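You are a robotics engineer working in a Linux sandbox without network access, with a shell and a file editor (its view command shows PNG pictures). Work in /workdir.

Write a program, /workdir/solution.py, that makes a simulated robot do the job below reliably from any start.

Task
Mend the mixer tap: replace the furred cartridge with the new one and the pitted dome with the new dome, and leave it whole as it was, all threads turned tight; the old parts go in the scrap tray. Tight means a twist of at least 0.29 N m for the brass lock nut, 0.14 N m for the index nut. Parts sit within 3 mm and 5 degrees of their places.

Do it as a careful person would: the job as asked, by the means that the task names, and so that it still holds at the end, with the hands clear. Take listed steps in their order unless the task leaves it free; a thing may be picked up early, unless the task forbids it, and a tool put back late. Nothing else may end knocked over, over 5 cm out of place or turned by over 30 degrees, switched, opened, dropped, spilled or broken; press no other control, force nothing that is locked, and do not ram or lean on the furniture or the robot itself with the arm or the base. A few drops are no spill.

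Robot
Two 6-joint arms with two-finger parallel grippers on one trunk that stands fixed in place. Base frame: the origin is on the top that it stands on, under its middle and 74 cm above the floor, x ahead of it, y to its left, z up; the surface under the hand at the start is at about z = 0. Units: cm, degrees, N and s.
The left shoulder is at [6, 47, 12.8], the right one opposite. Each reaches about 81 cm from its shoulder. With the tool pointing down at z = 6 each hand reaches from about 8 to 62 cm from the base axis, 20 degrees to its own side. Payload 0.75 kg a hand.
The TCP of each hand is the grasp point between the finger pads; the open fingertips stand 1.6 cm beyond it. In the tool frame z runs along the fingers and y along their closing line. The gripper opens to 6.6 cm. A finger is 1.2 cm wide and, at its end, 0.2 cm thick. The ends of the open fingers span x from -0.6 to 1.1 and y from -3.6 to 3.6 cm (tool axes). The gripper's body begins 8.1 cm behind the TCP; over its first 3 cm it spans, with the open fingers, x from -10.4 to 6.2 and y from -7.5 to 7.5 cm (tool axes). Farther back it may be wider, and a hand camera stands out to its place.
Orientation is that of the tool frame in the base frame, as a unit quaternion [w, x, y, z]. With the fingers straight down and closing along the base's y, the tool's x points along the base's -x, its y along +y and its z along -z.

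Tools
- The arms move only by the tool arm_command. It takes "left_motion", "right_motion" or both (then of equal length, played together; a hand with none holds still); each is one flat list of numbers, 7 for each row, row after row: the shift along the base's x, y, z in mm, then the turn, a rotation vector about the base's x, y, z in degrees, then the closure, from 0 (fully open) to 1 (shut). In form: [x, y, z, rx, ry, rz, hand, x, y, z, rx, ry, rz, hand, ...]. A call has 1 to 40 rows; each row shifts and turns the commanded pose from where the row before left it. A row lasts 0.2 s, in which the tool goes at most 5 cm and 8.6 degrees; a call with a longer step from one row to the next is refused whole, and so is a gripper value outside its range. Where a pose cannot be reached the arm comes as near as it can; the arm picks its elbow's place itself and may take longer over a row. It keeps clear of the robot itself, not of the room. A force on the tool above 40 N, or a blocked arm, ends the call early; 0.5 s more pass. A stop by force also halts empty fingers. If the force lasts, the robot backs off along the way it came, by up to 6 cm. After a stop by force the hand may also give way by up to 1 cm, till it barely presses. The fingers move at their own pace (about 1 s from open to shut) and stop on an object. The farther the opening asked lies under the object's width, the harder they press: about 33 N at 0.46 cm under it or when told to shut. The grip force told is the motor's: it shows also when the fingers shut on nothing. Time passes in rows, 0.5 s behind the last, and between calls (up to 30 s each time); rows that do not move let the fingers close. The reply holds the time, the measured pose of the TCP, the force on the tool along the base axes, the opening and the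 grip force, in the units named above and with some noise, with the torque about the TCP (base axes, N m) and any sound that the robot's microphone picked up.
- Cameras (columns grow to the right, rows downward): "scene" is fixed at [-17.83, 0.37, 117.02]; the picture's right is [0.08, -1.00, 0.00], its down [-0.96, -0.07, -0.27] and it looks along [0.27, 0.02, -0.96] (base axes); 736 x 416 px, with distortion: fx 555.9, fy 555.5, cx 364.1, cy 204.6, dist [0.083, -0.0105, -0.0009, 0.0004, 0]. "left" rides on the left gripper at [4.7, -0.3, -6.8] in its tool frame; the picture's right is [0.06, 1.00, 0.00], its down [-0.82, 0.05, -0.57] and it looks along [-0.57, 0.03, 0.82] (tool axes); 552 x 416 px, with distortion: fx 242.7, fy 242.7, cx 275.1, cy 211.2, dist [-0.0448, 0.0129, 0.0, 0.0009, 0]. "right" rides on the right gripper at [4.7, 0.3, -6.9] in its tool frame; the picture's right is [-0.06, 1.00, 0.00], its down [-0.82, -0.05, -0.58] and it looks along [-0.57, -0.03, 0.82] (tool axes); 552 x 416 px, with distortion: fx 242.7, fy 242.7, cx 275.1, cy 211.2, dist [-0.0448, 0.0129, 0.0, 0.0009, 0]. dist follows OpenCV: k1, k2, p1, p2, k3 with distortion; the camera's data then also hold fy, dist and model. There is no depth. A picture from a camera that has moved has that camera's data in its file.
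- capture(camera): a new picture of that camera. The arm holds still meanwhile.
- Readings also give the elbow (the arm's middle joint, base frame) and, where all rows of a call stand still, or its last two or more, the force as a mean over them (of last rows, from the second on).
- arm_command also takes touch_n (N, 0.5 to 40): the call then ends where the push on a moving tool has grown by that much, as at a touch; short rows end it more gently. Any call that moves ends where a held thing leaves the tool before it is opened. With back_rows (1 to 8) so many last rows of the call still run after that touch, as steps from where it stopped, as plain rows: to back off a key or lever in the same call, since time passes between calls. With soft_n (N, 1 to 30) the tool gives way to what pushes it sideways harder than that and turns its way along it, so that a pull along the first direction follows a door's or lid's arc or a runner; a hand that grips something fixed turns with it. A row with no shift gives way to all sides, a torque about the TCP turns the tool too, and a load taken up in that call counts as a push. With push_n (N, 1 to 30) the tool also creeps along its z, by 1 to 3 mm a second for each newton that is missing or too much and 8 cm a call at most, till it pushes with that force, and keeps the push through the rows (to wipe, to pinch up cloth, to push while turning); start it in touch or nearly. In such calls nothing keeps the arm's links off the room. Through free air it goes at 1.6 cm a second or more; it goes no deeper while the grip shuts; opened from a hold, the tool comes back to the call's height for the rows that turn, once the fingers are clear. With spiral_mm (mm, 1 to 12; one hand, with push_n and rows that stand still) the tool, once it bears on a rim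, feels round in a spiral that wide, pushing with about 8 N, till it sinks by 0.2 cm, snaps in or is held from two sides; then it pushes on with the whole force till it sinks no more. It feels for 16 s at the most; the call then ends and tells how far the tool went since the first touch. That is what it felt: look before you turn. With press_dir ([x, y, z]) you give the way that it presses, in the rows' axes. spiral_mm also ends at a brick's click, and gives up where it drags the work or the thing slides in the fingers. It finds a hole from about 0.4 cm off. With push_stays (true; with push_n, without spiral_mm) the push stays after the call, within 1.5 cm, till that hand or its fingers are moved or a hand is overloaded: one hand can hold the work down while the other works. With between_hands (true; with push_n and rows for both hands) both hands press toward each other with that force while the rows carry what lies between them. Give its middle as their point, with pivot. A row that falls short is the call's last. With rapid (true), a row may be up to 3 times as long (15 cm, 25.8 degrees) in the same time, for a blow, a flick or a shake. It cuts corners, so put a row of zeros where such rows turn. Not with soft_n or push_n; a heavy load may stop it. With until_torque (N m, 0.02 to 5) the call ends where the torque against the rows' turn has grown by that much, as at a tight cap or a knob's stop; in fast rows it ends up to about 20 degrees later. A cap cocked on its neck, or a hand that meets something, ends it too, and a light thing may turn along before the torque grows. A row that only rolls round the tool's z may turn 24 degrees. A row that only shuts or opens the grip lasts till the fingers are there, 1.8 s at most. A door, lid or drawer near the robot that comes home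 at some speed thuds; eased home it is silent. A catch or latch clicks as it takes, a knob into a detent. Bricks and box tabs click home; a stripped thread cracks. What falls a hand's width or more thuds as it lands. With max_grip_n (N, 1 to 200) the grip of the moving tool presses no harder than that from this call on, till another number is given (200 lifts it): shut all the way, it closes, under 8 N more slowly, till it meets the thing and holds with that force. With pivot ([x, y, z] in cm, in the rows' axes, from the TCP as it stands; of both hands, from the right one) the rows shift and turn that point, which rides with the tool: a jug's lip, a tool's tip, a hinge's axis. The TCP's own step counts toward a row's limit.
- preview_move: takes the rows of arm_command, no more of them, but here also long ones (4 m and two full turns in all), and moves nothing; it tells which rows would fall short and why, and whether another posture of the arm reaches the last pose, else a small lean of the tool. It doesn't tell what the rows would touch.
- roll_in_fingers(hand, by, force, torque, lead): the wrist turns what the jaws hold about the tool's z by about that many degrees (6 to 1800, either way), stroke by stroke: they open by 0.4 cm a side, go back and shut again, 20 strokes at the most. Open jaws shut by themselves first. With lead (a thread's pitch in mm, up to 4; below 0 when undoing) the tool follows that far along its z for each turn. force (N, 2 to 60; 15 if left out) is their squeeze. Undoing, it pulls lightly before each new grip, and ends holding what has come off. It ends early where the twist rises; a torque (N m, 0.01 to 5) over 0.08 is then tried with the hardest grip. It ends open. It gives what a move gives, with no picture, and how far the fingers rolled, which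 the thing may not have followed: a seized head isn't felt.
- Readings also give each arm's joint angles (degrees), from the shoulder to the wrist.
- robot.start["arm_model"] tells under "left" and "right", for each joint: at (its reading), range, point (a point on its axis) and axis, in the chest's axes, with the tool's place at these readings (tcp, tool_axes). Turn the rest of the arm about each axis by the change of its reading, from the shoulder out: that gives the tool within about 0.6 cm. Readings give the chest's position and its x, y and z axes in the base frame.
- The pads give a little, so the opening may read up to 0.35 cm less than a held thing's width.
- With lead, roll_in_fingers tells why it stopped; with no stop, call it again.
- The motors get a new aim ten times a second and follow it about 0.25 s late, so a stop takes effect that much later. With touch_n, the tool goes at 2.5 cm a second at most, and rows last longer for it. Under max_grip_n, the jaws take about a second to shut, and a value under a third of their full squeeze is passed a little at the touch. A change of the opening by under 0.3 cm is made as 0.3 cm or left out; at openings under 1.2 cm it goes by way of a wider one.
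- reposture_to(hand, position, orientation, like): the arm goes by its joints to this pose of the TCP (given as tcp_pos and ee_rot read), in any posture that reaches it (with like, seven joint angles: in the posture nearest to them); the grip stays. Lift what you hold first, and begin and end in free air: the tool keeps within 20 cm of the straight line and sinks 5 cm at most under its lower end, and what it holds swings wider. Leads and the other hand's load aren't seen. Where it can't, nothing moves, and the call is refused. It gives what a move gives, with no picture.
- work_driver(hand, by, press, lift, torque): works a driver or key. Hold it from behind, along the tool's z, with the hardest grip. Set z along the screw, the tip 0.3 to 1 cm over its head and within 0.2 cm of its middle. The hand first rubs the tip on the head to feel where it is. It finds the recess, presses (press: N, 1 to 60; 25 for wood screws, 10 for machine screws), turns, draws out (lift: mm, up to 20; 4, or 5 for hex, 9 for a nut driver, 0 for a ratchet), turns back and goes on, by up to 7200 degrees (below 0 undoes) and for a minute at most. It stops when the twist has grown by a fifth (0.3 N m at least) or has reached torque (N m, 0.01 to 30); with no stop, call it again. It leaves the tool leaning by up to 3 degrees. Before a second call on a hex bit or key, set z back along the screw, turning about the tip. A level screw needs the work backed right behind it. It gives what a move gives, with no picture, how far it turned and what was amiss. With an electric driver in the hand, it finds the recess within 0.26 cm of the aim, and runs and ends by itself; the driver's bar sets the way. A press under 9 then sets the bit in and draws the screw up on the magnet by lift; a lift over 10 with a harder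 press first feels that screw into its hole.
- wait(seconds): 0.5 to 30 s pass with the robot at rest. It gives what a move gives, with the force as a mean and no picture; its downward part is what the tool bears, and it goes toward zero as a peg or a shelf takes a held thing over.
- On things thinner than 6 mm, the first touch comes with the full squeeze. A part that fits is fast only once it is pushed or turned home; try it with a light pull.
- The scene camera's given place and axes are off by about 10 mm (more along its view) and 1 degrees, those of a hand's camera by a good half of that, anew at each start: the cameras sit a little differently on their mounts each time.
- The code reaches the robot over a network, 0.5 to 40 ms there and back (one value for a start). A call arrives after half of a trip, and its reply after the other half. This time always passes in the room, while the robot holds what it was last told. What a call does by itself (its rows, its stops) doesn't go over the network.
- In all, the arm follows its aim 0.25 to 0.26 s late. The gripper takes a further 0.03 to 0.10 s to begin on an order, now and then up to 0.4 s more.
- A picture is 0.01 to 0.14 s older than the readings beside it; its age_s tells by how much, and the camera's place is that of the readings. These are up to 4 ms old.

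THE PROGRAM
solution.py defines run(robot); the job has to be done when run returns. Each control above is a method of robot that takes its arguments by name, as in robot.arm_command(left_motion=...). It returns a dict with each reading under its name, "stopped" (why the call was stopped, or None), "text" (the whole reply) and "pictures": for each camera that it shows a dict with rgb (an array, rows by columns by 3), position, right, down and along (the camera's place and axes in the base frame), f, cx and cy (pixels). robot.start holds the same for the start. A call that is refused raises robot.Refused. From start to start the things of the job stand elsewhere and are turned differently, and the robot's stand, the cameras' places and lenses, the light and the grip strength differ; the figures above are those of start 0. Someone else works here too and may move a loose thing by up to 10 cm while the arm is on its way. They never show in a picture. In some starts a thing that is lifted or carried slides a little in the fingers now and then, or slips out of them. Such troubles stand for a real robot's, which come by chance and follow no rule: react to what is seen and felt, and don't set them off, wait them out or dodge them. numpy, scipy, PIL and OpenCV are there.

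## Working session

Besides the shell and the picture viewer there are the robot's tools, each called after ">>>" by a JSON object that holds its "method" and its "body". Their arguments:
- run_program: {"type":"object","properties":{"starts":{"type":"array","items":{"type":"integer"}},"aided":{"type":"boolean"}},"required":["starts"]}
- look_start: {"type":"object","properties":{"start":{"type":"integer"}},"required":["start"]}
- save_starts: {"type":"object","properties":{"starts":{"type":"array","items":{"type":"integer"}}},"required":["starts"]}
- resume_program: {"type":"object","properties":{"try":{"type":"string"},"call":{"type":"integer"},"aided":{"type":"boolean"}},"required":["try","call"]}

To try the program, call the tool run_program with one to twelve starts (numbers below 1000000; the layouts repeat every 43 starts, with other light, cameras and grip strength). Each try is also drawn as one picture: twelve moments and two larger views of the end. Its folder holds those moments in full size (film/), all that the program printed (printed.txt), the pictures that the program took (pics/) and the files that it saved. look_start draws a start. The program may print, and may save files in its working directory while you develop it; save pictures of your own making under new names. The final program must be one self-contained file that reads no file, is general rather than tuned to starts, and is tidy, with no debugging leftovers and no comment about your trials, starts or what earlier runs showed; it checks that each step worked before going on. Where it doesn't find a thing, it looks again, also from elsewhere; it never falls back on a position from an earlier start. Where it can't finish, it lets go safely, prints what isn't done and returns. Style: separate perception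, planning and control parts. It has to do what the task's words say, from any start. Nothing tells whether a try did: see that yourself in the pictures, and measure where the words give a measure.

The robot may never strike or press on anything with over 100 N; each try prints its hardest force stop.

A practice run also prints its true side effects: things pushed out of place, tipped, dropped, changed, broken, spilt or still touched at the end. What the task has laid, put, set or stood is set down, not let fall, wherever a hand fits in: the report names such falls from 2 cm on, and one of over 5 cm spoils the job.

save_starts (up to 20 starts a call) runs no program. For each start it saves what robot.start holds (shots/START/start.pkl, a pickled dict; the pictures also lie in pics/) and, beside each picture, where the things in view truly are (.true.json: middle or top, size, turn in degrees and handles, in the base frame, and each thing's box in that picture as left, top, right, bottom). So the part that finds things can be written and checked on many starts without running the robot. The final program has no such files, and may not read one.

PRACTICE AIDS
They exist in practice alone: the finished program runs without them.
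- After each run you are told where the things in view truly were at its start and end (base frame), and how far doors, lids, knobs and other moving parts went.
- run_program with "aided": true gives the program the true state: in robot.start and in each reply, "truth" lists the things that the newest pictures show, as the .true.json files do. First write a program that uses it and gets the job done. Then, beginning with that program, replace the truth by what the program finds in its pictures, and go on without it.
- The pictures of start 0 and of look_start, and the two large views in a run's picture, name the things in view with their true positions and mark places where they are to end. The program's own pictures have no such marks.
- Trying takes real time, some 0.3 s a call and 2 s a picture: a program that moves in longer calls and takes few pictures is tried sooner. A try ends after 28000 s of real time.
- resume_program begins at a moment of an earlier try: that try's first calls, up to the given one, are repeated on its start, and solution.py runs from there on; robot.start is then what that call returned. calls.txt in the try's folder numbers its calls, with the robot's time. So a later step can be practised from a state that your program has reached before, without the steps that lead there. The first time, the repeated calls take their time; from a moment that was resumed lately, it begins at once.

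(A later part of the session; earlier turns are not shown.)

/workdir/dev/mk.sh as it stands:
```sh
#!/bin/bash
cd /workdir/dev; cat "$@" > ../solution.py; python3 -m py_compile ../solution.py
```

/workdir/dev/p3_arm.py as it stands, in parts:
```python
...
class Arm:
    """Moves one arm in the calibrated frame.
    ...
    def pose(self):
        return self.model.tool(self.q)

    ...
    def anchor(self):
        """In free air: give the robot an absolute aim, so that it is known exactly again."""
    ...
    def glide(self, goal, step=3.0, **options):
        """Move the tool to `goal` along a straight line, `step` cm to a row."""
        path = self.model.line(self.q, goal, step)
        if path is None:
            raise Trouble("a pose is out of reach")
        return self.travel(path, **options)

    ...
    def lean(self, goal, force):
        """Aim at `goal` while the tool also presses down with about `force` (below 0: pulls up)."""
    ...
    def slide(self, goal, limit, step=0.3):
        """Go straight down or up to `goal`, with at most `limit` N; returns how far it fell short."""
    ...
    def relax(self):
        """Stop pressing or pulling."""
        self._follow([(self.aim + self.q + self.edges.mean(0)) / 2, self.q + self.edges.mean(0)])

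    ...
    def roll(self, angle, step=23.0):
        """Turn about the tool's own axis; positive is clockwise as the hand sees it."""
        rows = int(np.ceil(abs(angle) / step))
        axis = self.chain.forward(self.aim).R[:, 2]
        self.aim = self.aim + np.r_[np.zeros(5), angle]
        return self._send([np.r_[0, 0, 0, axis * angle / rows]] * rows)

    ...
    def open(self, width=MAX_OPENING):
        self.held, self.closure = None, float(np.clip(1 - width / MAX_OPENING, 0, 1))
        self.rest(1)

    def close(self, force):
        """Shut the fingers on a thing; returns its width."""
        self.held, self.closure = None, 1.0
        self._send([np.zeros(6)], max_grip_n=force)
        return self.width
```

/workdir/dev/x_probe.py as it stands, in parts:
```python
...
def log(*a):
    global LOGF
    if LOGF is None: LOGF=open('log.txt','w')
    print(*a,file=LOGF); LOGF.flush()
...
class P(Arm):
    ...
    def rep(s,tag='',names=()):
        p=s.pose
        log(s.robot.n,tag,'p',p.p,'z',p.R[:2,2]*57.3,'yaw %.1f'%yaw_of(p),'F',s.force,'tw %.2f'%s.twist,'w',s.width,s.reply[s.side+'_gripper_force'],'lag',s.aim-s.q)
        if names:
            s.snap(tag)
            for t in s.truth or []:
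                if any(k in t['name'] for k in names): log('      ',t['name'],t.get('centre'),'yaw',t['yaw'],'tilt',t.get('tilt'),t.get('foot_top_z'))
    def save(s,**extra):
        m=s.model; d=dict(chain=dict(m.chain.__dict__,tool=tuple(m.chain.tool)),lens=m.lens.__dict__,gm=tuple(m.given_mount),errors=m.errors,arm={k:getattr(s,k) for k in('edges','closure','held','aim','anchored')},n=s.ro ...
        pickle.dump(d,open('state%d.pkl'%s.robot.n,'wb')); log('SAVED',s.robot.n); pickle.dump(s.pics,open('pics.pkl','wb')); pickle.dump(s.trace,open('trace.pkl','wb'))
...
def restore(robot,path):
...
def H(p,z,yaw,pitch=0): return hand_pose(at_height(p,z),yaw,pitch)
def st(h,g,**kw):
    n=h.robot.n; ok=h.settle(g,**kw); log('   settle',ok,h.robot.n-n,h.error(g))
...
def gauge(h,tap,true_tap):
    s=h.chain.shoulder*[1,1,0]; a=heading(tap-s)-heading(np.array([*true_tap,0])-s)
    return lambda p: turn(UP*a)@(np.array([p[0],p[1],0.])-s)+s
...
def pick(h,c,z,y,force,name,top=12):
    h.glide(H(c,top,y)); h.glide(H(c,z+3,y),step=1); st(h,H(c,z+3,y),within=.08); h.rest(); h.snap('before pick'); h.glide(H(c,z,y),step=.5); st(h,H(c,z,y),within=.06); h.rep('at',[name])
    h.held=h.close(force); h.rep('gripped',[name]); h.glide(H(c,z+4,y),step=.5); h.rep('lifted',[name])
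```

```bash
cd /workdir; dev/L | cut -c1-140
```

```text
/workdir/runs/023_start0
   settle True 0 [-0.03  0.03 -0.12]
744 gripped p [20.06 -5.61 19.37] z [0.09 0.07] yaw -241.3 F [2.4 7.6 3.3] tw -0.07 w 4.32 32.7 lag [-0.07 -1.5   0.03  0.08 -0.22 -0.19]
       tap lever [17.3, -2.0, 19.1] yaw -151.0 tilt 0 [17.4, 20.8]
      lean 746 f -0.0 p [20.05 -5.64 19.38] z [ 0.07 -0.01] F [-2.  -7.9  0.2]
      lean 747 f -2.8 p [20.08 -5.6  19.73] z [0.08 0.01] F [-3.1 -9.3 -5.4]
      lean 748 f -0.0 p [20.05 -5.62 19.85] z [ 0.01 -0.18] F [-3.5 -7.9 -5.6]
      lean 749 f -0.6 p [20.08 -5.62 19.89] z [ 0.03 -0.15] F [ 0.4  3.2 -0.1]
      lean 750 f -2.8 p [20.08 -5.65 20.01] z [ 0.01 -0.21] F [ 0.1 -1.9 -5.2]
-0.009256087074291486
750 pulled p [20.08 -5.65 20.01] z [ 0.01 -0.21] yaw -241.5 F [ 0.1 -1.9 -5.2] tw 0.01 w 4.32 32.6 lag [ 0.09 -1.71 -1.19  0.18 -0.18  0.07]
       tap lever [17.4, -2.1, 19.8] yaw -151.0 tilt 0 [18.1, 21.5]
      lean 752 f 0.0 p [20.06 -5.63 19.51] z [ 0.01 -0.18] F [2.2 6.4 1.3]
      lean 753 f 0.0 p [20.06 -5.63 19.35] z [0.09 0.06] F [1.7 3.3 4.1]
      lean 754 f 0.0 p [20.06 -5.62 19.34] z [0.11 0.1 ] F [-1.6 -4.7  3. ]
      lean 755 f 2.8 p [20.07 -5.61 19.34] z [0.12 0.12] F [-1.6 -2.2  5.2]
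      lean 756 f 5.8 p [20.06 -5.62 19.33] z [0.09 0.05] F [-1.8 -4.2  8.2]
      lean 757 f 8.6 p [20.04 -5.62 19.33] z [0.01 0.08] F [-0.5 -0.8 12.2]
      lean 758 f 11.6 p [20.05 -5.6  19.32] z [0.01 0.11] F [-1.7 -4.5 13. ]
      lean 759 f 14.3 p [20.05 -5.6  19.32] z [0.01 0.11] F [-0.2 -1.4 16.8]
      lean 760 f 17.3 p [20.05 -5.6  19.32] z [0.01 0.11] F [ 0.6  0.2 18.7]
      lean 761 f 20.3 p [20.05 -5.61 19.31] z [0.14 0.23] F [-0.7 -2.6 19.3]
   TEXT 762 ['heard: snap']
      lean 762 f 23.2 p [20.05 -5.59 19.22] z [0.11 0.13] F [ 0.2 -0.9 19.4]
      lean 763 f 24.4 p [20.05 -5.59 19.22] z [0.08 0.04] F [ 1.   1.  24.6]
      lean 764 f 27.4 p [20.06 -5.59 19.04] z [0.1  0.09] F [-0.3  1.3 25.6]
      lean 765 f 26.8 p [20.04 -5.58 18.93] z [0.04 0.09] F [-0.4  0.7 25. ]
      lean 766 f 27.6 p [20.02 -5.6  18.75] z [0.03 0.08] F [ 0.2  1.5 25.6]
      lean 767 f 27.0 p [20.02 -5.59 18.74] z [0.07 0.19] F [ 0.8  3.1 30.2]
      lean 768 f 29.8 p [20.02 -5.6  18.73] z [0.15 0.18] F [-0.4 -0.6 25.7]
      lean 769 f 32.6 p [20.02 -5.59 18.73] z [0.15 0.16] F [ 0.5  3.1 31. ]
      lean 770 f 35.6 p [20.02 -5.6  18.73] z [0.07 0.2 ] F [-1.7 -2.4 28.2]
      lean 771 f 38.6 p [20.02 -5.6  18.73] z [0.07 0.2 ] F [-0.4 -0.7 30.4]
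      lean 772 f 41.6 p [20.02 -5.59 18.72] z [0.08 0.23] F [-0.2 -2.7 32.3]
      lean 773 f 44.4 p [20.02 -5.59 18.72] z [0.08 0.23] F [ 0.7  2.9 38.5]
0.41934370031490786
773 pushed p [20.02 -5.59 18.72] z [0.08 0.23] yaw -241.5 F [ 0.7  2.9 38.5] tw 0.04 w 4.32 32.9 lag [-0.08  3.28  2.31  0.01  0.12  0.07]
       tap lever [17.3, -2.0, 19.0] yaw -151.0 tilt 0 [17.3, 20.7]
      lean 776 f -0.0 p [20.02 -5.6  18.74] z [ 0.01 -0.24] F [-2.7 -7.1 -8.6]
      lean 777 f -2.9 p [20.02 -5.59 18.75] z [ 0.01 -0.25] F [ -1.2  -3.1 -12.2]
      lean 778 f -5.7 p [20.02 -5.59 18.75] z [ 0.01 -0.25] F [ -0.7   0.5 -11.4]
      lean 779 f -8.7 p [20.02 -5.59 18.75] z [ 0.01 -0.25] F [ -1.9  -2.6 -15.2]
      lean 780 f -11.7 p [20.02 -5.59 18.75] z [ 0.01 -0.25] F [ -2.3  -3.5 -16. ]
   TEXT 781 ['heard: pop']
      lean 781 f -14.7 p [20.04 -5.61 19.83] z [0.47 1.11] F [-1.7 -3.1 -4.8]
-0.025768522274223216
781 pulled p [20.04 -5.61 19.83] z [0.47 1.11] yaw -241.5 F [-1.7 -3.1 -4.8] tw 0.01 w 4.32 32.7 lag [-0.2  -1.72 -1.52  0.2  -0.22  0.07]
       tap lever [17.3, -2.0, 20.1] yaw -151.0 tilt 1 [18.3, 21.9]
```

```bash
cd /workdir; cat > dev/x_run.py <<'E'
def run(robot):
    h,X=restore(robot,'/workdir/runs/022_start0/state742.pkl')
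    tap=X['tap']; rad=73; y=118.5; G=gauge(h,tap,(19,-5))
    h.open(1.8); h.glide(H(tap,22,y),step=.5); st(h,H(tap,22,y),within=.08)
    log(h.slide(H(tap,20.8,y),27,step=.2)); h.rep('pushed',['lever']); h.relax(); h.glide(H(tap,24,y),step=1); h.anchor(); h.open(4)
    c=G((27.6,-23.1)); y=rad+120
    h.glide(H(c,24,y)); pick(h,c,2.0,y,15,'index'); h.glide(H(c,24.5,y)); h.glide(H(tap,24.,y)); st(h,H(tap,24.,y),within=.1); h.rep('over',['index'])
    h.glide(H(tap,23,y),step=.5); st(h,H(tap,23,y),point=(0,0,2)); h.rep('over',['index']); h.save(**X)
    log(h.slide(H(tap,21.5,y),2,step=.15)); h.rep('end',['index']); h.lean(h.pose,1.5)
    h.lean=lambda g,f: Arm.lean(h,g,f)
    for k in range(12):
        for i in range(4):
            h.roll(60); h.rep('r',['index'] if i%4==3 else [])
            if h.twist>.24: break
        if h.twist>.24: break
        z=h.pose.p[2]; h.relax(); h.open(3.4); h.roll(-240); st(h,H(tap,z+.05,y),within=.06); h.close(8); h.lean(h.pose,1.)
    h.save(**X)
E
dev/mk.sh p0_geometry.py p3_arm.py x_probe.py x_run.py
```

```text
(no output)
```

>>> {"method": "resume_program", "body": {"try": "runs/022_start0", "call": 742, "aided": true}}

```text
start 0: the program ran to its end; ended at 962 s after 178 calls; force stops 0; side effects: mixer top is still touched; picture: runs/024_start0/film.png
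truly, at the start (base frame, cm): new cartridge middle [7.4, -9.0, 5.0], turned -125.0 degrees; new dome middle [33.2, -14.1, 2.2], turned -94.0 degrees; tap lever middle [17.3, -2.0, 19.0], turned -150.0 degrees; index nut middle [19.0, -5.0, 20.5], turned -150.0 degrees; pitted dome middle [19.0, -5.0, 15.1], turned -150.0 degrees; mixer scrap top [26.5, -38.0, 0.4], turned -91.0 degrees; tap leaflet middle [41.9, 30.2, 13.3], turned -86.0 degrees; scrap tray middle [26.5, -38.0, 1.3], turned -91.0 degrees; large float middle [0.0, -29.0, 1.3], turned -79.0 degrees
truly, at the end (base frame, cm): new dome middle [19.0, -5.1, 15.1], turned -70.0 degrees; tap lever middle [17.4, -2.0, 19.0], turned -151.0 degrees; index nut middle [19.0, -5.0, 20.5], turned -161.0 degrees; furred cartridge middle [23.7, -37.8, 5.4], turned 167.0 degrees; tap leaflet middle [41.9, 30.2, 13.3], turned -86.0 degrees; large float middle [0.0, -29.0, 1.3], turned -79.0 degrees; scrap tray middle [26.5, -38.0, 1.3], turned -91.0 degrees
```

```bash
cd /workdir; dev/L | cut -c1-120 | sed 's/lag.*//'
```

```text
/workdir/runs/024_start0
   settle True 4 [-0.06  0.01  0.12]
      lean 749 f 0.0 p [19.94 -5.81 21.5 ] z [-0.3  -0.52] F [2.9 9.3 2.8]
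      lean 750 f 0.0 p [19.95 -5.79 21.47] z [-0.04 -0.01] F [ 0.9  4.5 11.8]
      lean 751 f 2.5 p [19.98 -5.73 21.48] z [ 0.05 -0.12] F [-4.2 -9.6  0.3]
      lean 752 f 5.7 p [20.03 -5.67 21.47] z [ 0.1 -0. ] F [ 1.3  3.4 13.3]
      lean 753 f 8.5 p [20.03 -5.68 21.47] z [0.16 0.15] F [ 1.   4.6 16.5]
      lean 754 f 11.5 p [20.02 -5.69 21.46] z [0.14 0.1 ] F [-1.4 -3.7 12.2]
      lean 755 f 14.3 p [20.03 -5.68 21.46] z [0.03 0.15] F [ 0.5  2.1 19.2]
      lean 756 f 17.3 p [20.03 -5.68 21.46] z [0.03 0.15] F [ 0.5  1.  18.9]
   TEXT 757 ['heard: snap']
      lean 757 f 20.3 p [20.01 -5.7  21.34] z [ 0.03 -0.09] F [-0.4 -0.1 21.2]
      lean 758 f 21.5 p [20.02 -5.69 21.34] z [ 0.07 -0.01] F [ 1.9  4.8 25.6]
      lean 759 f 24.6 p [20.02 -5.69 21.34] z [0.12 0.14] F [ 2.3  4.8 28.8]
      lean 760 f 27.6 p [20.02 -5.69 21.34] z [0.12 0.14] F [ 2.5  3.4 29.3]
      lean 761 f 30.6 p [20.02 -5.69 21.34] z [0.12 0.14] F [ 1.8  4.6 32.4]
0.5419661335896926
761 pushed p [20.02 -5.69 21.34] z [0.12 0.14] yaw -241.5 F [ 1.8  4.6 32.4] tw 0.01 w 1.8 0.1 
       tap lever [17.4, -2.0, 19.0] yaw -151.0 tilt 0 [17.3, 20.7]
   settle True 2 [-0.01 -0.    0.04]
   settle True 0 [ 0.04  0.   -0.06]
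774 at p [ 28.19 -23.69   2.06] z [-0.05 -0.04] yaw -167.3 F [0.8 1.1 3.4] tw -0.03 w 4.0 0.1 
       index nut [27.6, -23.1, 0.8] yaw 66.0 tilt 0 [0.0, 1.6]
776 gripped p [ 28.06 -23.83   1.83] z [-0.15 -0.24] yaw -167.1 F [ 0.  -1.   1.9] tw -0.06 w 2.3 12.8 
       index nut [27.6, -23.1, 0.8] yaw 65.0 tilt 0 [0.0, 1.6]
778 lifted p [ 28.16 -23.6    6.06] z [-0.1   0.26] yaw -167.1 F [-1.5  0.2 -4.1] tw -0.05 w 2.3 15.9 
       index nut [27.7, -22.8, 5.1] yaw 65.0 tilt 0 [4.2, 5.9]
   settle True 2 [0.01 0.01 0.22]
783 over p [20.03 -5.58 23.78] z [ 0.42 -0.56] yaw -166.7 F [-3.3 -8.7 -5.5] tw -0.03 w 2.3 16.2 
       index nut [19.2, -5.0, 22.7] yaw 66.0 tilt 1 [21.9, 23.6]
   settle True 2 [-0.04 -0.01 -0.23]
787 over p [20.08 -5.56 23.23] z [-0.07 -0.18] yaw -166.8 F [ 0.9  3.5 -0.7] tw -0.06 w 2.3 16.1 
       index nut [19.2, -5.0, 22.2] yaw 66.0 tilt 0 [21.4, 23.0]
SAVED 788
      lean 789 f 0.0 p [20.06 -5.65 23.24] z [0.1  0.33] F [3.  5.4 0.3]
      lean 790 f 1.0 p [20.07 -5.63 23.  ] z [-0.03 -0.07] F [-1.4 -5.  -2.6]
      lean 791 f 0.0 p [20.11 -5.52 22.91] z [0.06 0.18] F [1.9 5.2 3.6]
      lean 792 f 1.0 p [20.09 -5.56 22.81] z [0.   0.02] F [2.2 5.3 3.4]
      lean 793 f 2.0 p [20.11 -5.55 22.6 ] z [0.01 0.02] F [1.8 5.4 2.5]
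      lean 794 f 0.8 p [20.1  -5.58 22.56] z [-0.02 -0.06] F [2.3 7.1 1.8]
      lean 795 f 1.8 p [20.11 -5.54 22.49] z [0.01 0.02] F [3.5 7.1 2.1]
      lean 796 f 2.8 p [20.1  -5.55 22.46] z [0.05 0.17] F [2.5 8.8 6.2]
0.9593879948700774
796 end p [20.1  -5.55 22.46] z [0.05 0.17] yaw -166.9 F [2.5 8.8 6.2] tw -0.07 w 2.3 16.5 
       index nut [19.2, -4.9, 21.4] yaw 66.0 tilt 0 [20.6, 22.2]
      lean 798 f 1.5 p [20.12 -5.49 22.46] z [0.11 0.34] F [1.3 5.8 5.8]
799 r p [20.23 -5.54 22.46] z [0.08 0.29] yaw -226.3 F [0.4 1.2 2.3] tw 0.07 w 2.3 16.3 
800 r p [20.21 -5.53 22.46] z [-0.01  0.32] yaw 73.8 F [0.6 1.3 1.7] tw 0.06 w 2.3 15.6 
801 r p [20.16 -5.53 22.45] z [-0.12  0.32] yaw 14.0 F [1.2 0.8 1.2] tw 0.10 w 2.3 16.0 
802 r p [20.17 -5.55 22.44] z [-0.13  0.28] yaw -46.1 F [-0.1 -2.8 -1.1] tw 0.07 w 2.3 15.7 
       index nut [19.0, -4.9, 21.4] yaw -174.0 tilt 0 [20.6, 22.2]
   settle True 2 [-0.    0.01  0.06]
811 r p [20.08 -5.61 22.46] z [-0.32  0.09] yaw -225.4 F [-3.9 -6.6 -0.4] tw 0.12 w 2.34 9.3 
812 r p [20.02 -5.63 22.46] z [-0.45  0.02] yaw 74.4 F [-1.8 -2.6 -0.5] tw 0.11 w 2.34 9.7 
813 r p [19.99 -5.59 22.44] z [-0.61  0.12] yaw 14.7 F [0.2 1.4 1.5] tw 0.14 w 2.34 9.0 
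814 r p [20.01 -5.56 22.45] z [-0.57  0.23] yaw -45.4 F [0.9 1.9 0.6] tw 0.06 w 2.34 8.8 
       index nut [19.0, -5.0, 20.8] yaw -51.0 tilt 0 [20.0, 21.6]
   settle True 0 [ 0.03 -0.02  0.03]
821 r p [20.   -5.56 22.47] z [-0.59  0.19] yaw -224.7 F [-0.4 -1.7  0.2] tw 0.14 w 2.34 8.8 
822 r p [20.05 -5.54 22.46] z [-0.54  0.26] yaw 75.5 F [-0.5 -1.8 -0.6] tw 0.10 w 2.34 9.1 
823 r p [20.09 -5.56 22.45] z [-0.65  0.26] yaw 15.0 F [ 0.3 -0.5  0.3] tw 0.12 w 2.34 8.8 
824 r p [20.08 -5.6  22.45] z [-0.68  0.16] yaw -44.5 F [-1.  -0.2 -0.3] tw 0.10 w 2.34 8.9 
       index nut [19.0, -5.0, 20.8] yaw 70.0 tilt 0 [20.0, 21.6]
   settle True 1 [-0.04  0.    0.04]
832 r p [20.05 -5.58 22.46] z [-0.79  0.15] yaw -223.8 F [-3.  -6.5  0.3] tw 0.08 w 2.34 8.9 
833 r p [20.05 -5.57 22.46] z [-0.81  0.11] yaw 76.2 F [-1.2 -1.6 -1.7] tw 0.12 w 2.34 8.8 
834 r p [20.07 -5.56 22.45] z [-0.82  0.17] yaw 16.1 F [-0.8 -2.8 -0.3] tw 0.11 w 2.34 9.4 
835 r p [20.07 -5.58 22.44] z [-0.83  0.12] yaw -43.9 F [0.6 0.1 0.2] tw 0.15 w 2.34 8.4 
       index nut [19.0, -5.0, 20.7] yaw -169.0 tilt 0 [19.9, 21.5]
   settle True 0 [-0.01  0.01 -0.12]
842 r p [20.12 -5.61 22.61] z [-0.81  0.09] yaw -223.1 F [-2.4 -5.1 -0.5] tw 0.11 w 2.34 8.8 
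843 r p [20.06 -5.62 22.59] z [-0.95  0.03] yaw 76.4 F [-2.1 -6.3 -0.7] tw 0.07 w 2.34 9.6 
844 r p [20.02 -5.59 22.6 ] z [-1.12  0.13] yaw 16.6 F [-1.2 -2.9  0.1] tw 0.10 w 2.34 9.4 
845 r p [20.03 -5.54 22.58] z [-1.08  0.25] yaw -43.2 F [-1.4 -2.9 -0.1] tw 0.11 w 2.34 8.8 
       index nut [19.0, -5.0, 20.7] yaw -49.0 tilt 0 [19.9, 21.5]
   settle True 8 [ 0.04  0.07 -0.04]
860 r p [19.95 -5.47 22.67] z [-1.28  0.32] yaw -222.8 F [-2.9 -5.2 -0.2] tw 0.09 w 2.3 8.2 
861 r p [20.1  -5.45 22.66] z [-0.98  0.34] yaw 77.5 F [-0.9 -3.9 -0.5] tw 0.09 w 2.3 8.5 
862 r p [20.19 -5.56 22.68] z [-1.02  0.16] yaw 17.2 F [ 0.3 -2.6  0. ] tw 0.12 w 2.3 8.2 
863 r p [20.15 -5.66 22.67] z [-1.31 -0.06] yaw -42.6 F [-0.9 -3.3 -0.5] tw 0.08 w 2.3 8.4 
       index nut [19.0, -5.0, 20.6] yaw 75.0 tilt 0 [19.8, 21.4]
   settle True 5 [-0.04  0.03  0.22]
875 r p [19.95 -5.51 22.43] z [-0.25 -0.37] yaw -226.3 F [ 0.9  1.6 -1. ] tw 0.13 w 2.34 9.0 
876 r p [20.04 -5.53 22.44] z [-0.06 -0.44] yaw 73.7 F [-1.5 -5.2 -3.8] tw 0.10 w 2.38 9.4 
877 r p [20.   -5.56 22.44] z [-0.18 -0.51] yaw 13.8 F [ 0.3 -1.3 -2.6] tw 0.12 w 2.34 7.6 
878 r p [20.02 -5.54 22.44] z [-0.16 -0.46] yaw -46.3 F [1.4 0.1 0.1] tw 0.14 w 2.34 8.3 
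       index nut [19.0, -5.0, 20.5] yaw -150.0 tilt 0 [19.7, 21.3]
   settle True 5 [ 0.01 -0.02 -0.09]
890 r p [19.97 -5.5  22.64] z [-0.35 -0.28] yaw -226.1 F [-1.5 -3.7 -0.8] tw 0.18 w 2.3 5.5 
891 r p [20.05 -5.48 22.61] z [-0.21 -0.25] yaw 74.3 F [ 0.5  0.  -1.1] tw 0.19 w 2.3 5.7 
892 r p [19.99 -5.61 22.61] z [-0.41 -0.57] yaw 14.5 F [-2.2 -5.7  0. ] tw 0.15 w 2.34 5.9 
893 r p [19.96 -5.51 22.64] z [-0.44 -0.28] yaw -45.4 F [-0.2 -4.5  0.4] tw 0.14 w 2.34 6.1 
       index nut [19.0, -5.0, 20.5] yaw -159.0 tilt 0 [19.7, 21.3]
   settle True 2 [-0.01  0.01  0.04]
902 r p [20.9  -6.26 22.62] z [ 0.32 -1.74] yaw -226.2 F [ -1.2 -11.    1.1] tw 0.15 w 1.73 5.4 
   TEXT 903 ['stopped in row 3 (right hand): the held thing left the tool; the commanded pose is now the measured one']
903 r p [20.41 -6.96 22.63] z [-0.51 -3.48] yaw 74.3 F [-2.1 -2.2 -2. ] tw 0.02 w 0.0 9.7 
904 r p [20.59 -7.14 22.71] z [ 0.23 -4.44] yaw 14.7 F [-1.4 -9.7 -4.3] tw 0.09 w 0.0 9.7 
905 r p [20.41 -7.31 22.72] z [-0.29 -6.25] yaw -45.7 F [ -4.8 -11.7   0. ] tw 0.12 w 0.0 9.6 
       index nut [19.0, -5.0, 20.5] yaw -160.0 tilt 0 [19.7, 21.3]
   settle False 8 [-0.22 -0.03  0.77]
920 r p [21.12 -6.28 21.89] z [-0.92 -1.85] yaw -227.7 F [ 2.  -6.9  4.3] tw 0.30 w 2.09 6.3 
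SAVED 920
```

```bash
cd /workdir; ls; ls dev; cat dev/p0_geometry.py
```

```text
__pycache__
dev
pics
runs
shots
solution.py
start0
view
L
M
__pycache__
base.py
cam.py
fing.py
kin.py
lib.py
mk.sh
mont.py
p0_geometry.py
p3_arm.py
summ.py
t1.py
t2.py
t3.py
t4.py
x_early.py
x_probe.py
x_run.py
"""Mend the mixer tap: new cartridge, new dome, threads tight, old parts in the scrap tray.

Lengths are in cm and angles in degrees. The file has four parts: geometry, perception,
planning and control; the job itself is at the end.
"""
import itertools
from collections import namedtuple

import cv2
import numpy as np
from scipy.ndimage import map_coordinates
from scipy.optimize import least_squares
from scipy.spatial.transform import Rotation

# ======================================================================================
# Geometry
# ======================================================================================

UP = np.array([0.0, 0.0, 1.0])
FINGERS_DOWN = np.diag([-1.0, 1.0, -1.0])
MAX_OPENING = 6.6


def turn(rotvec):
    """Rotation matrix of a rotation vector in degrees."""
    return cv2.Rodrigues(np.radians(np.asarray(rotvec, float)))[0]


def rotvec_of(matrix):
    return Rotation.from_matrix(matrix).as_rotvec(degrees=True)


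def unit(vector):
    return vector / np.linalg.norm(vector, axis=-1, keepdims=True)


def wrap(angle):
    return (angle + 180.0) % 360.0 - 180.0


def heading(vector):
    return float(np.degrees(np.arctan2(vector[1], vector[0])))


def level(angle):
    """Level unit vector with this heading."""
    return np.array([np.cos(np.radians(angle)), np.sin(np.radians(angle)), 0.0])


def at_height(point, z):
    return np.array([point[0], point[1], z], float)


def nearest_rotation(matrix):
    u, _, vt = np.linalg.svd(matrix)
    return u @ vt


class Pose(namedtuple("Pose", "p R")):
    """A frame: its origin and its axes (columns)."""

    def __matmul__(self, other):
        return Pose(self.p + self.R @ other.p, self.R @ other.R)

    def inverse(self):
        return Pose(-self.R.T @ self.p, self.R.T)

    def to_world(self, points):
        return np.asarray(points, float) @ self.R.T + self.p

    def to_local(self, points):
        return (np.asarray(points, float) - self.p) @ self.R

    def shifted(self, shift):
        return Pose(self.p + shift, self.R)


def hand_pose(point, yaw, pitch=0.0):
    """Fingers down, the camera looking toward `yaw`; `pitch` swings the fingers that way."""
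    return Pose(np.array(point, float), turn(UP * yaw) @ turn([0, -pitch, 0]) @ FINGERS_DOWN)


def yaw_of(pose):
    return heading(pose.R[:, 1]) - 90.0


class Chain:
    """Kinematics of one arm, from the robot's own description of it."""

    JOINTS = [0, 1, 3, 4, 5, 6]
    STRAIGHT_ELBOW = 14.0

    def __init__(self, start, side):
        self.side = side
        model = start["arm_model"][side]
        chest = np.array(start["chest position"], float)
        self.zero = np.array(model["at"])[self.JOINTS]
        self.limits = np.array(model["range"])[self.JOINTS]
        self.points = np.array(model["point"])[self.JOINTS] + chest
        self.axes = unit(np.array(model["axis"])[self.JOINTS])
        across = unit(np.cross(self.axes[5], model["tool_axes"][0]))
        tcp = self.points[5] + self.axes[5] * (self.axes[5] @ (model["tcp"] + chest - self.points[5]))
        self.tool = Pose(tcp, np.c_[np.cross(across, self.axes[5]), across, self.axes[5]])
        self.shoulder = self.points[1]

    def links(self, q):
        """The tool's pose, and a point on and the direction of each joint's axis."""
        frame, points, axes = Pose(np.zeros(3), np.eye(3)), [], []
        for point, axis, angle in zip(self.points, self.axes, q - self.zero):
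            points.append(frame.to_world(point))
            axes.append(frame.R @ axis)
            rotation = turn(axis * angle)
            frame = frame @ Pose(point - rotation @ point, rotation)
        return frame @ self.tool, np.array(points), np.array(axes)

    def forward(self, q):
        return self.links(q)[0]

    def inverse(self, goal, seed):
        """Joint angles near `seed` that put the tool at `goal`, or None."""
        q, lever = np.array(seed, float), 20.0
        for _ in range(40):
            pose, points, axes = self.links(q)
            error = np.r_[goal.p - pose.p, np.radians(rotvec_of(goal.R @ pose.R.T)) * lever]
            if np.linalg.norm(error) < 1e-3:
                return q
            jacobian = np.r_[np.cross(axes, pose.p - points).T, axes.T * lever]
            step = np.degrees(np.linalg.solve(jacobian.T @ jacobian + 0.05 * np.eye(6), jacobian.T @ error))
            q += step * min(1.0, 20.0 / np.abs(step).max())
        return None

    def joints_in(self, reply):
        """The joint readings of a reply, refined by its finer reading of the tool's place."""
        q = np.array(reply[self.side + "_joint angles"])[self.JOINTS]
        pose, points, axes = self.links(q)
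        jacobian = np.radians(np.cross(axes, pose.p - points).T)
        gap = np.array(reply[self.side + "_tcp_pos"]) - pose.p
        return q + jacobian.T @ np.linalg.solve(jacobian @ jacobian.T + 0.02 * np.eye(3), gap)


class Lens:
    def __init__(self, picture):
        self.matrix = np.array([[picture["f"], 0, picture["cx"]],
                                [0, picture.get("fy", picture["f"]), picture["cy"]], [0, 0, 1.0]])
        self.dist = np.array(picture.get("dist", np.zeros(5)), float)
        self.f = float(picture["f"])

    def project(self, points):
        """Pixels of points given in the camera's frame."""
        depth = np.maximum(points[..., 2], 0.3)
        x, y = points[..., 0] / depth, points[..., 1] / depth
        k1, k2, p1, p2, k3 = self.dist
        r2 = np.minimum(x * x + y * y, 3.0)
        gain = 1 + r2 * (k1 + r2 * (k2 + r2 * k3))
        u = x * gain + 2 * p1 * x * y + p2 * (r2 + 2 * x * x)
        v = y * gain + p1 * (r2 + 2 * y * y) + 2 * p2 * x * y
        return np.stack([u * self.matrix[0, 0] + self.matrix[0, 2], v * self.matrix[1, 1] + self.matrix[1, 2]], -1)

    def rays(self, pixels):
        flat = cv2.undistortPoints(np.array(pixels, float).reshape(-1, 1, 2), self.matrix, self.dist).reshape(-1, 2)
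        return np.c_[flat, np.ones(len(flat))]


def given_pose(picture):
    axes = np.array([picture["right"], picture["down"], picture["along"]], float).T
    return Pose(np.array(picture["position"], float), nearest_rotation(axes))


class ArmModel:
    """An arm with the errors of its joint readings and of its camera's mount put right."""

    def __init__(self, start, side):
        self.chain = Chain(start, side)
        picture = start["pictures"][side]
        self.lens = Lens(picture)
        self.given_mount = self.chain.forward(self.chain.joints_in(start)).inverse() @ given_pose(picture)
        self.errors = np.zeros(12)

    @property
    def offsets(self):
        return self.errors[:6]

    def mount(self, errors=None):
        errors = self.errors if errors is None else errors
        return Pose(self.given_mount.p + errors[6:9], self.given_mount.R @ turn(errors[9:12]))

    def tool(self, q, errors=None):
        return self.chain.forward(q + (self.errors if errors is None else errors)[:6])

    def camera(self, q, errors=None):
        return self.tool(q, errors) @ self.mount(errors)

    def allows(self, q):
        low, high = self.chain.limits.T
        return q[2] >= Chain.STRAIGHT_ELBOW and bool(np.all((q > low + 2) & (q < high - 1.5)))

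    def joints_for(self, goal):
        """The joint readings at which the tool is at `goal`, or None."""
        swing = heading(goal.p - self.chain.shoulder)
        q = self.chain.inverse(goal, [swing, 15, 75, 0, 85, wrap(swing - yaw_of(goal))])
        if q is None:
            return None
        q = wrap(q - self.offsets)
        return q if self.allows(q) else None

    def line(self, q, goal, step):
        """Joint readings along the straight way from `q` to `goal`, or None."""
        end = self.joints_for(goal)
        if end is None:
            return None
        first, last = (self.tool(np.r_[joints[:5], 0.0]) for joints in (q, end))
        swing = rotvec_of(last.R @ first.R.T)
        count = int(max(np.linalg.norm(last.p - first.p) / step, (np.linalg.norm(swing) + abs(end[5] - q[5])) / 7.5)) + 1
        path, seed = [], np.r_[q[:5], 0.0] + self.offsets
        for share in np.arange(1, count + 1) / count:
            seed = self.chain.inverse(Pose(first.p + (last.p - first.p) * share, turn(swing * share) @ first.R), seed)
            if seed is None:
                return None
            path.append(np.r_[(seed - self.offsets)[:5], q[5] + (end[5] - q[5]) * share])
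        return path
```

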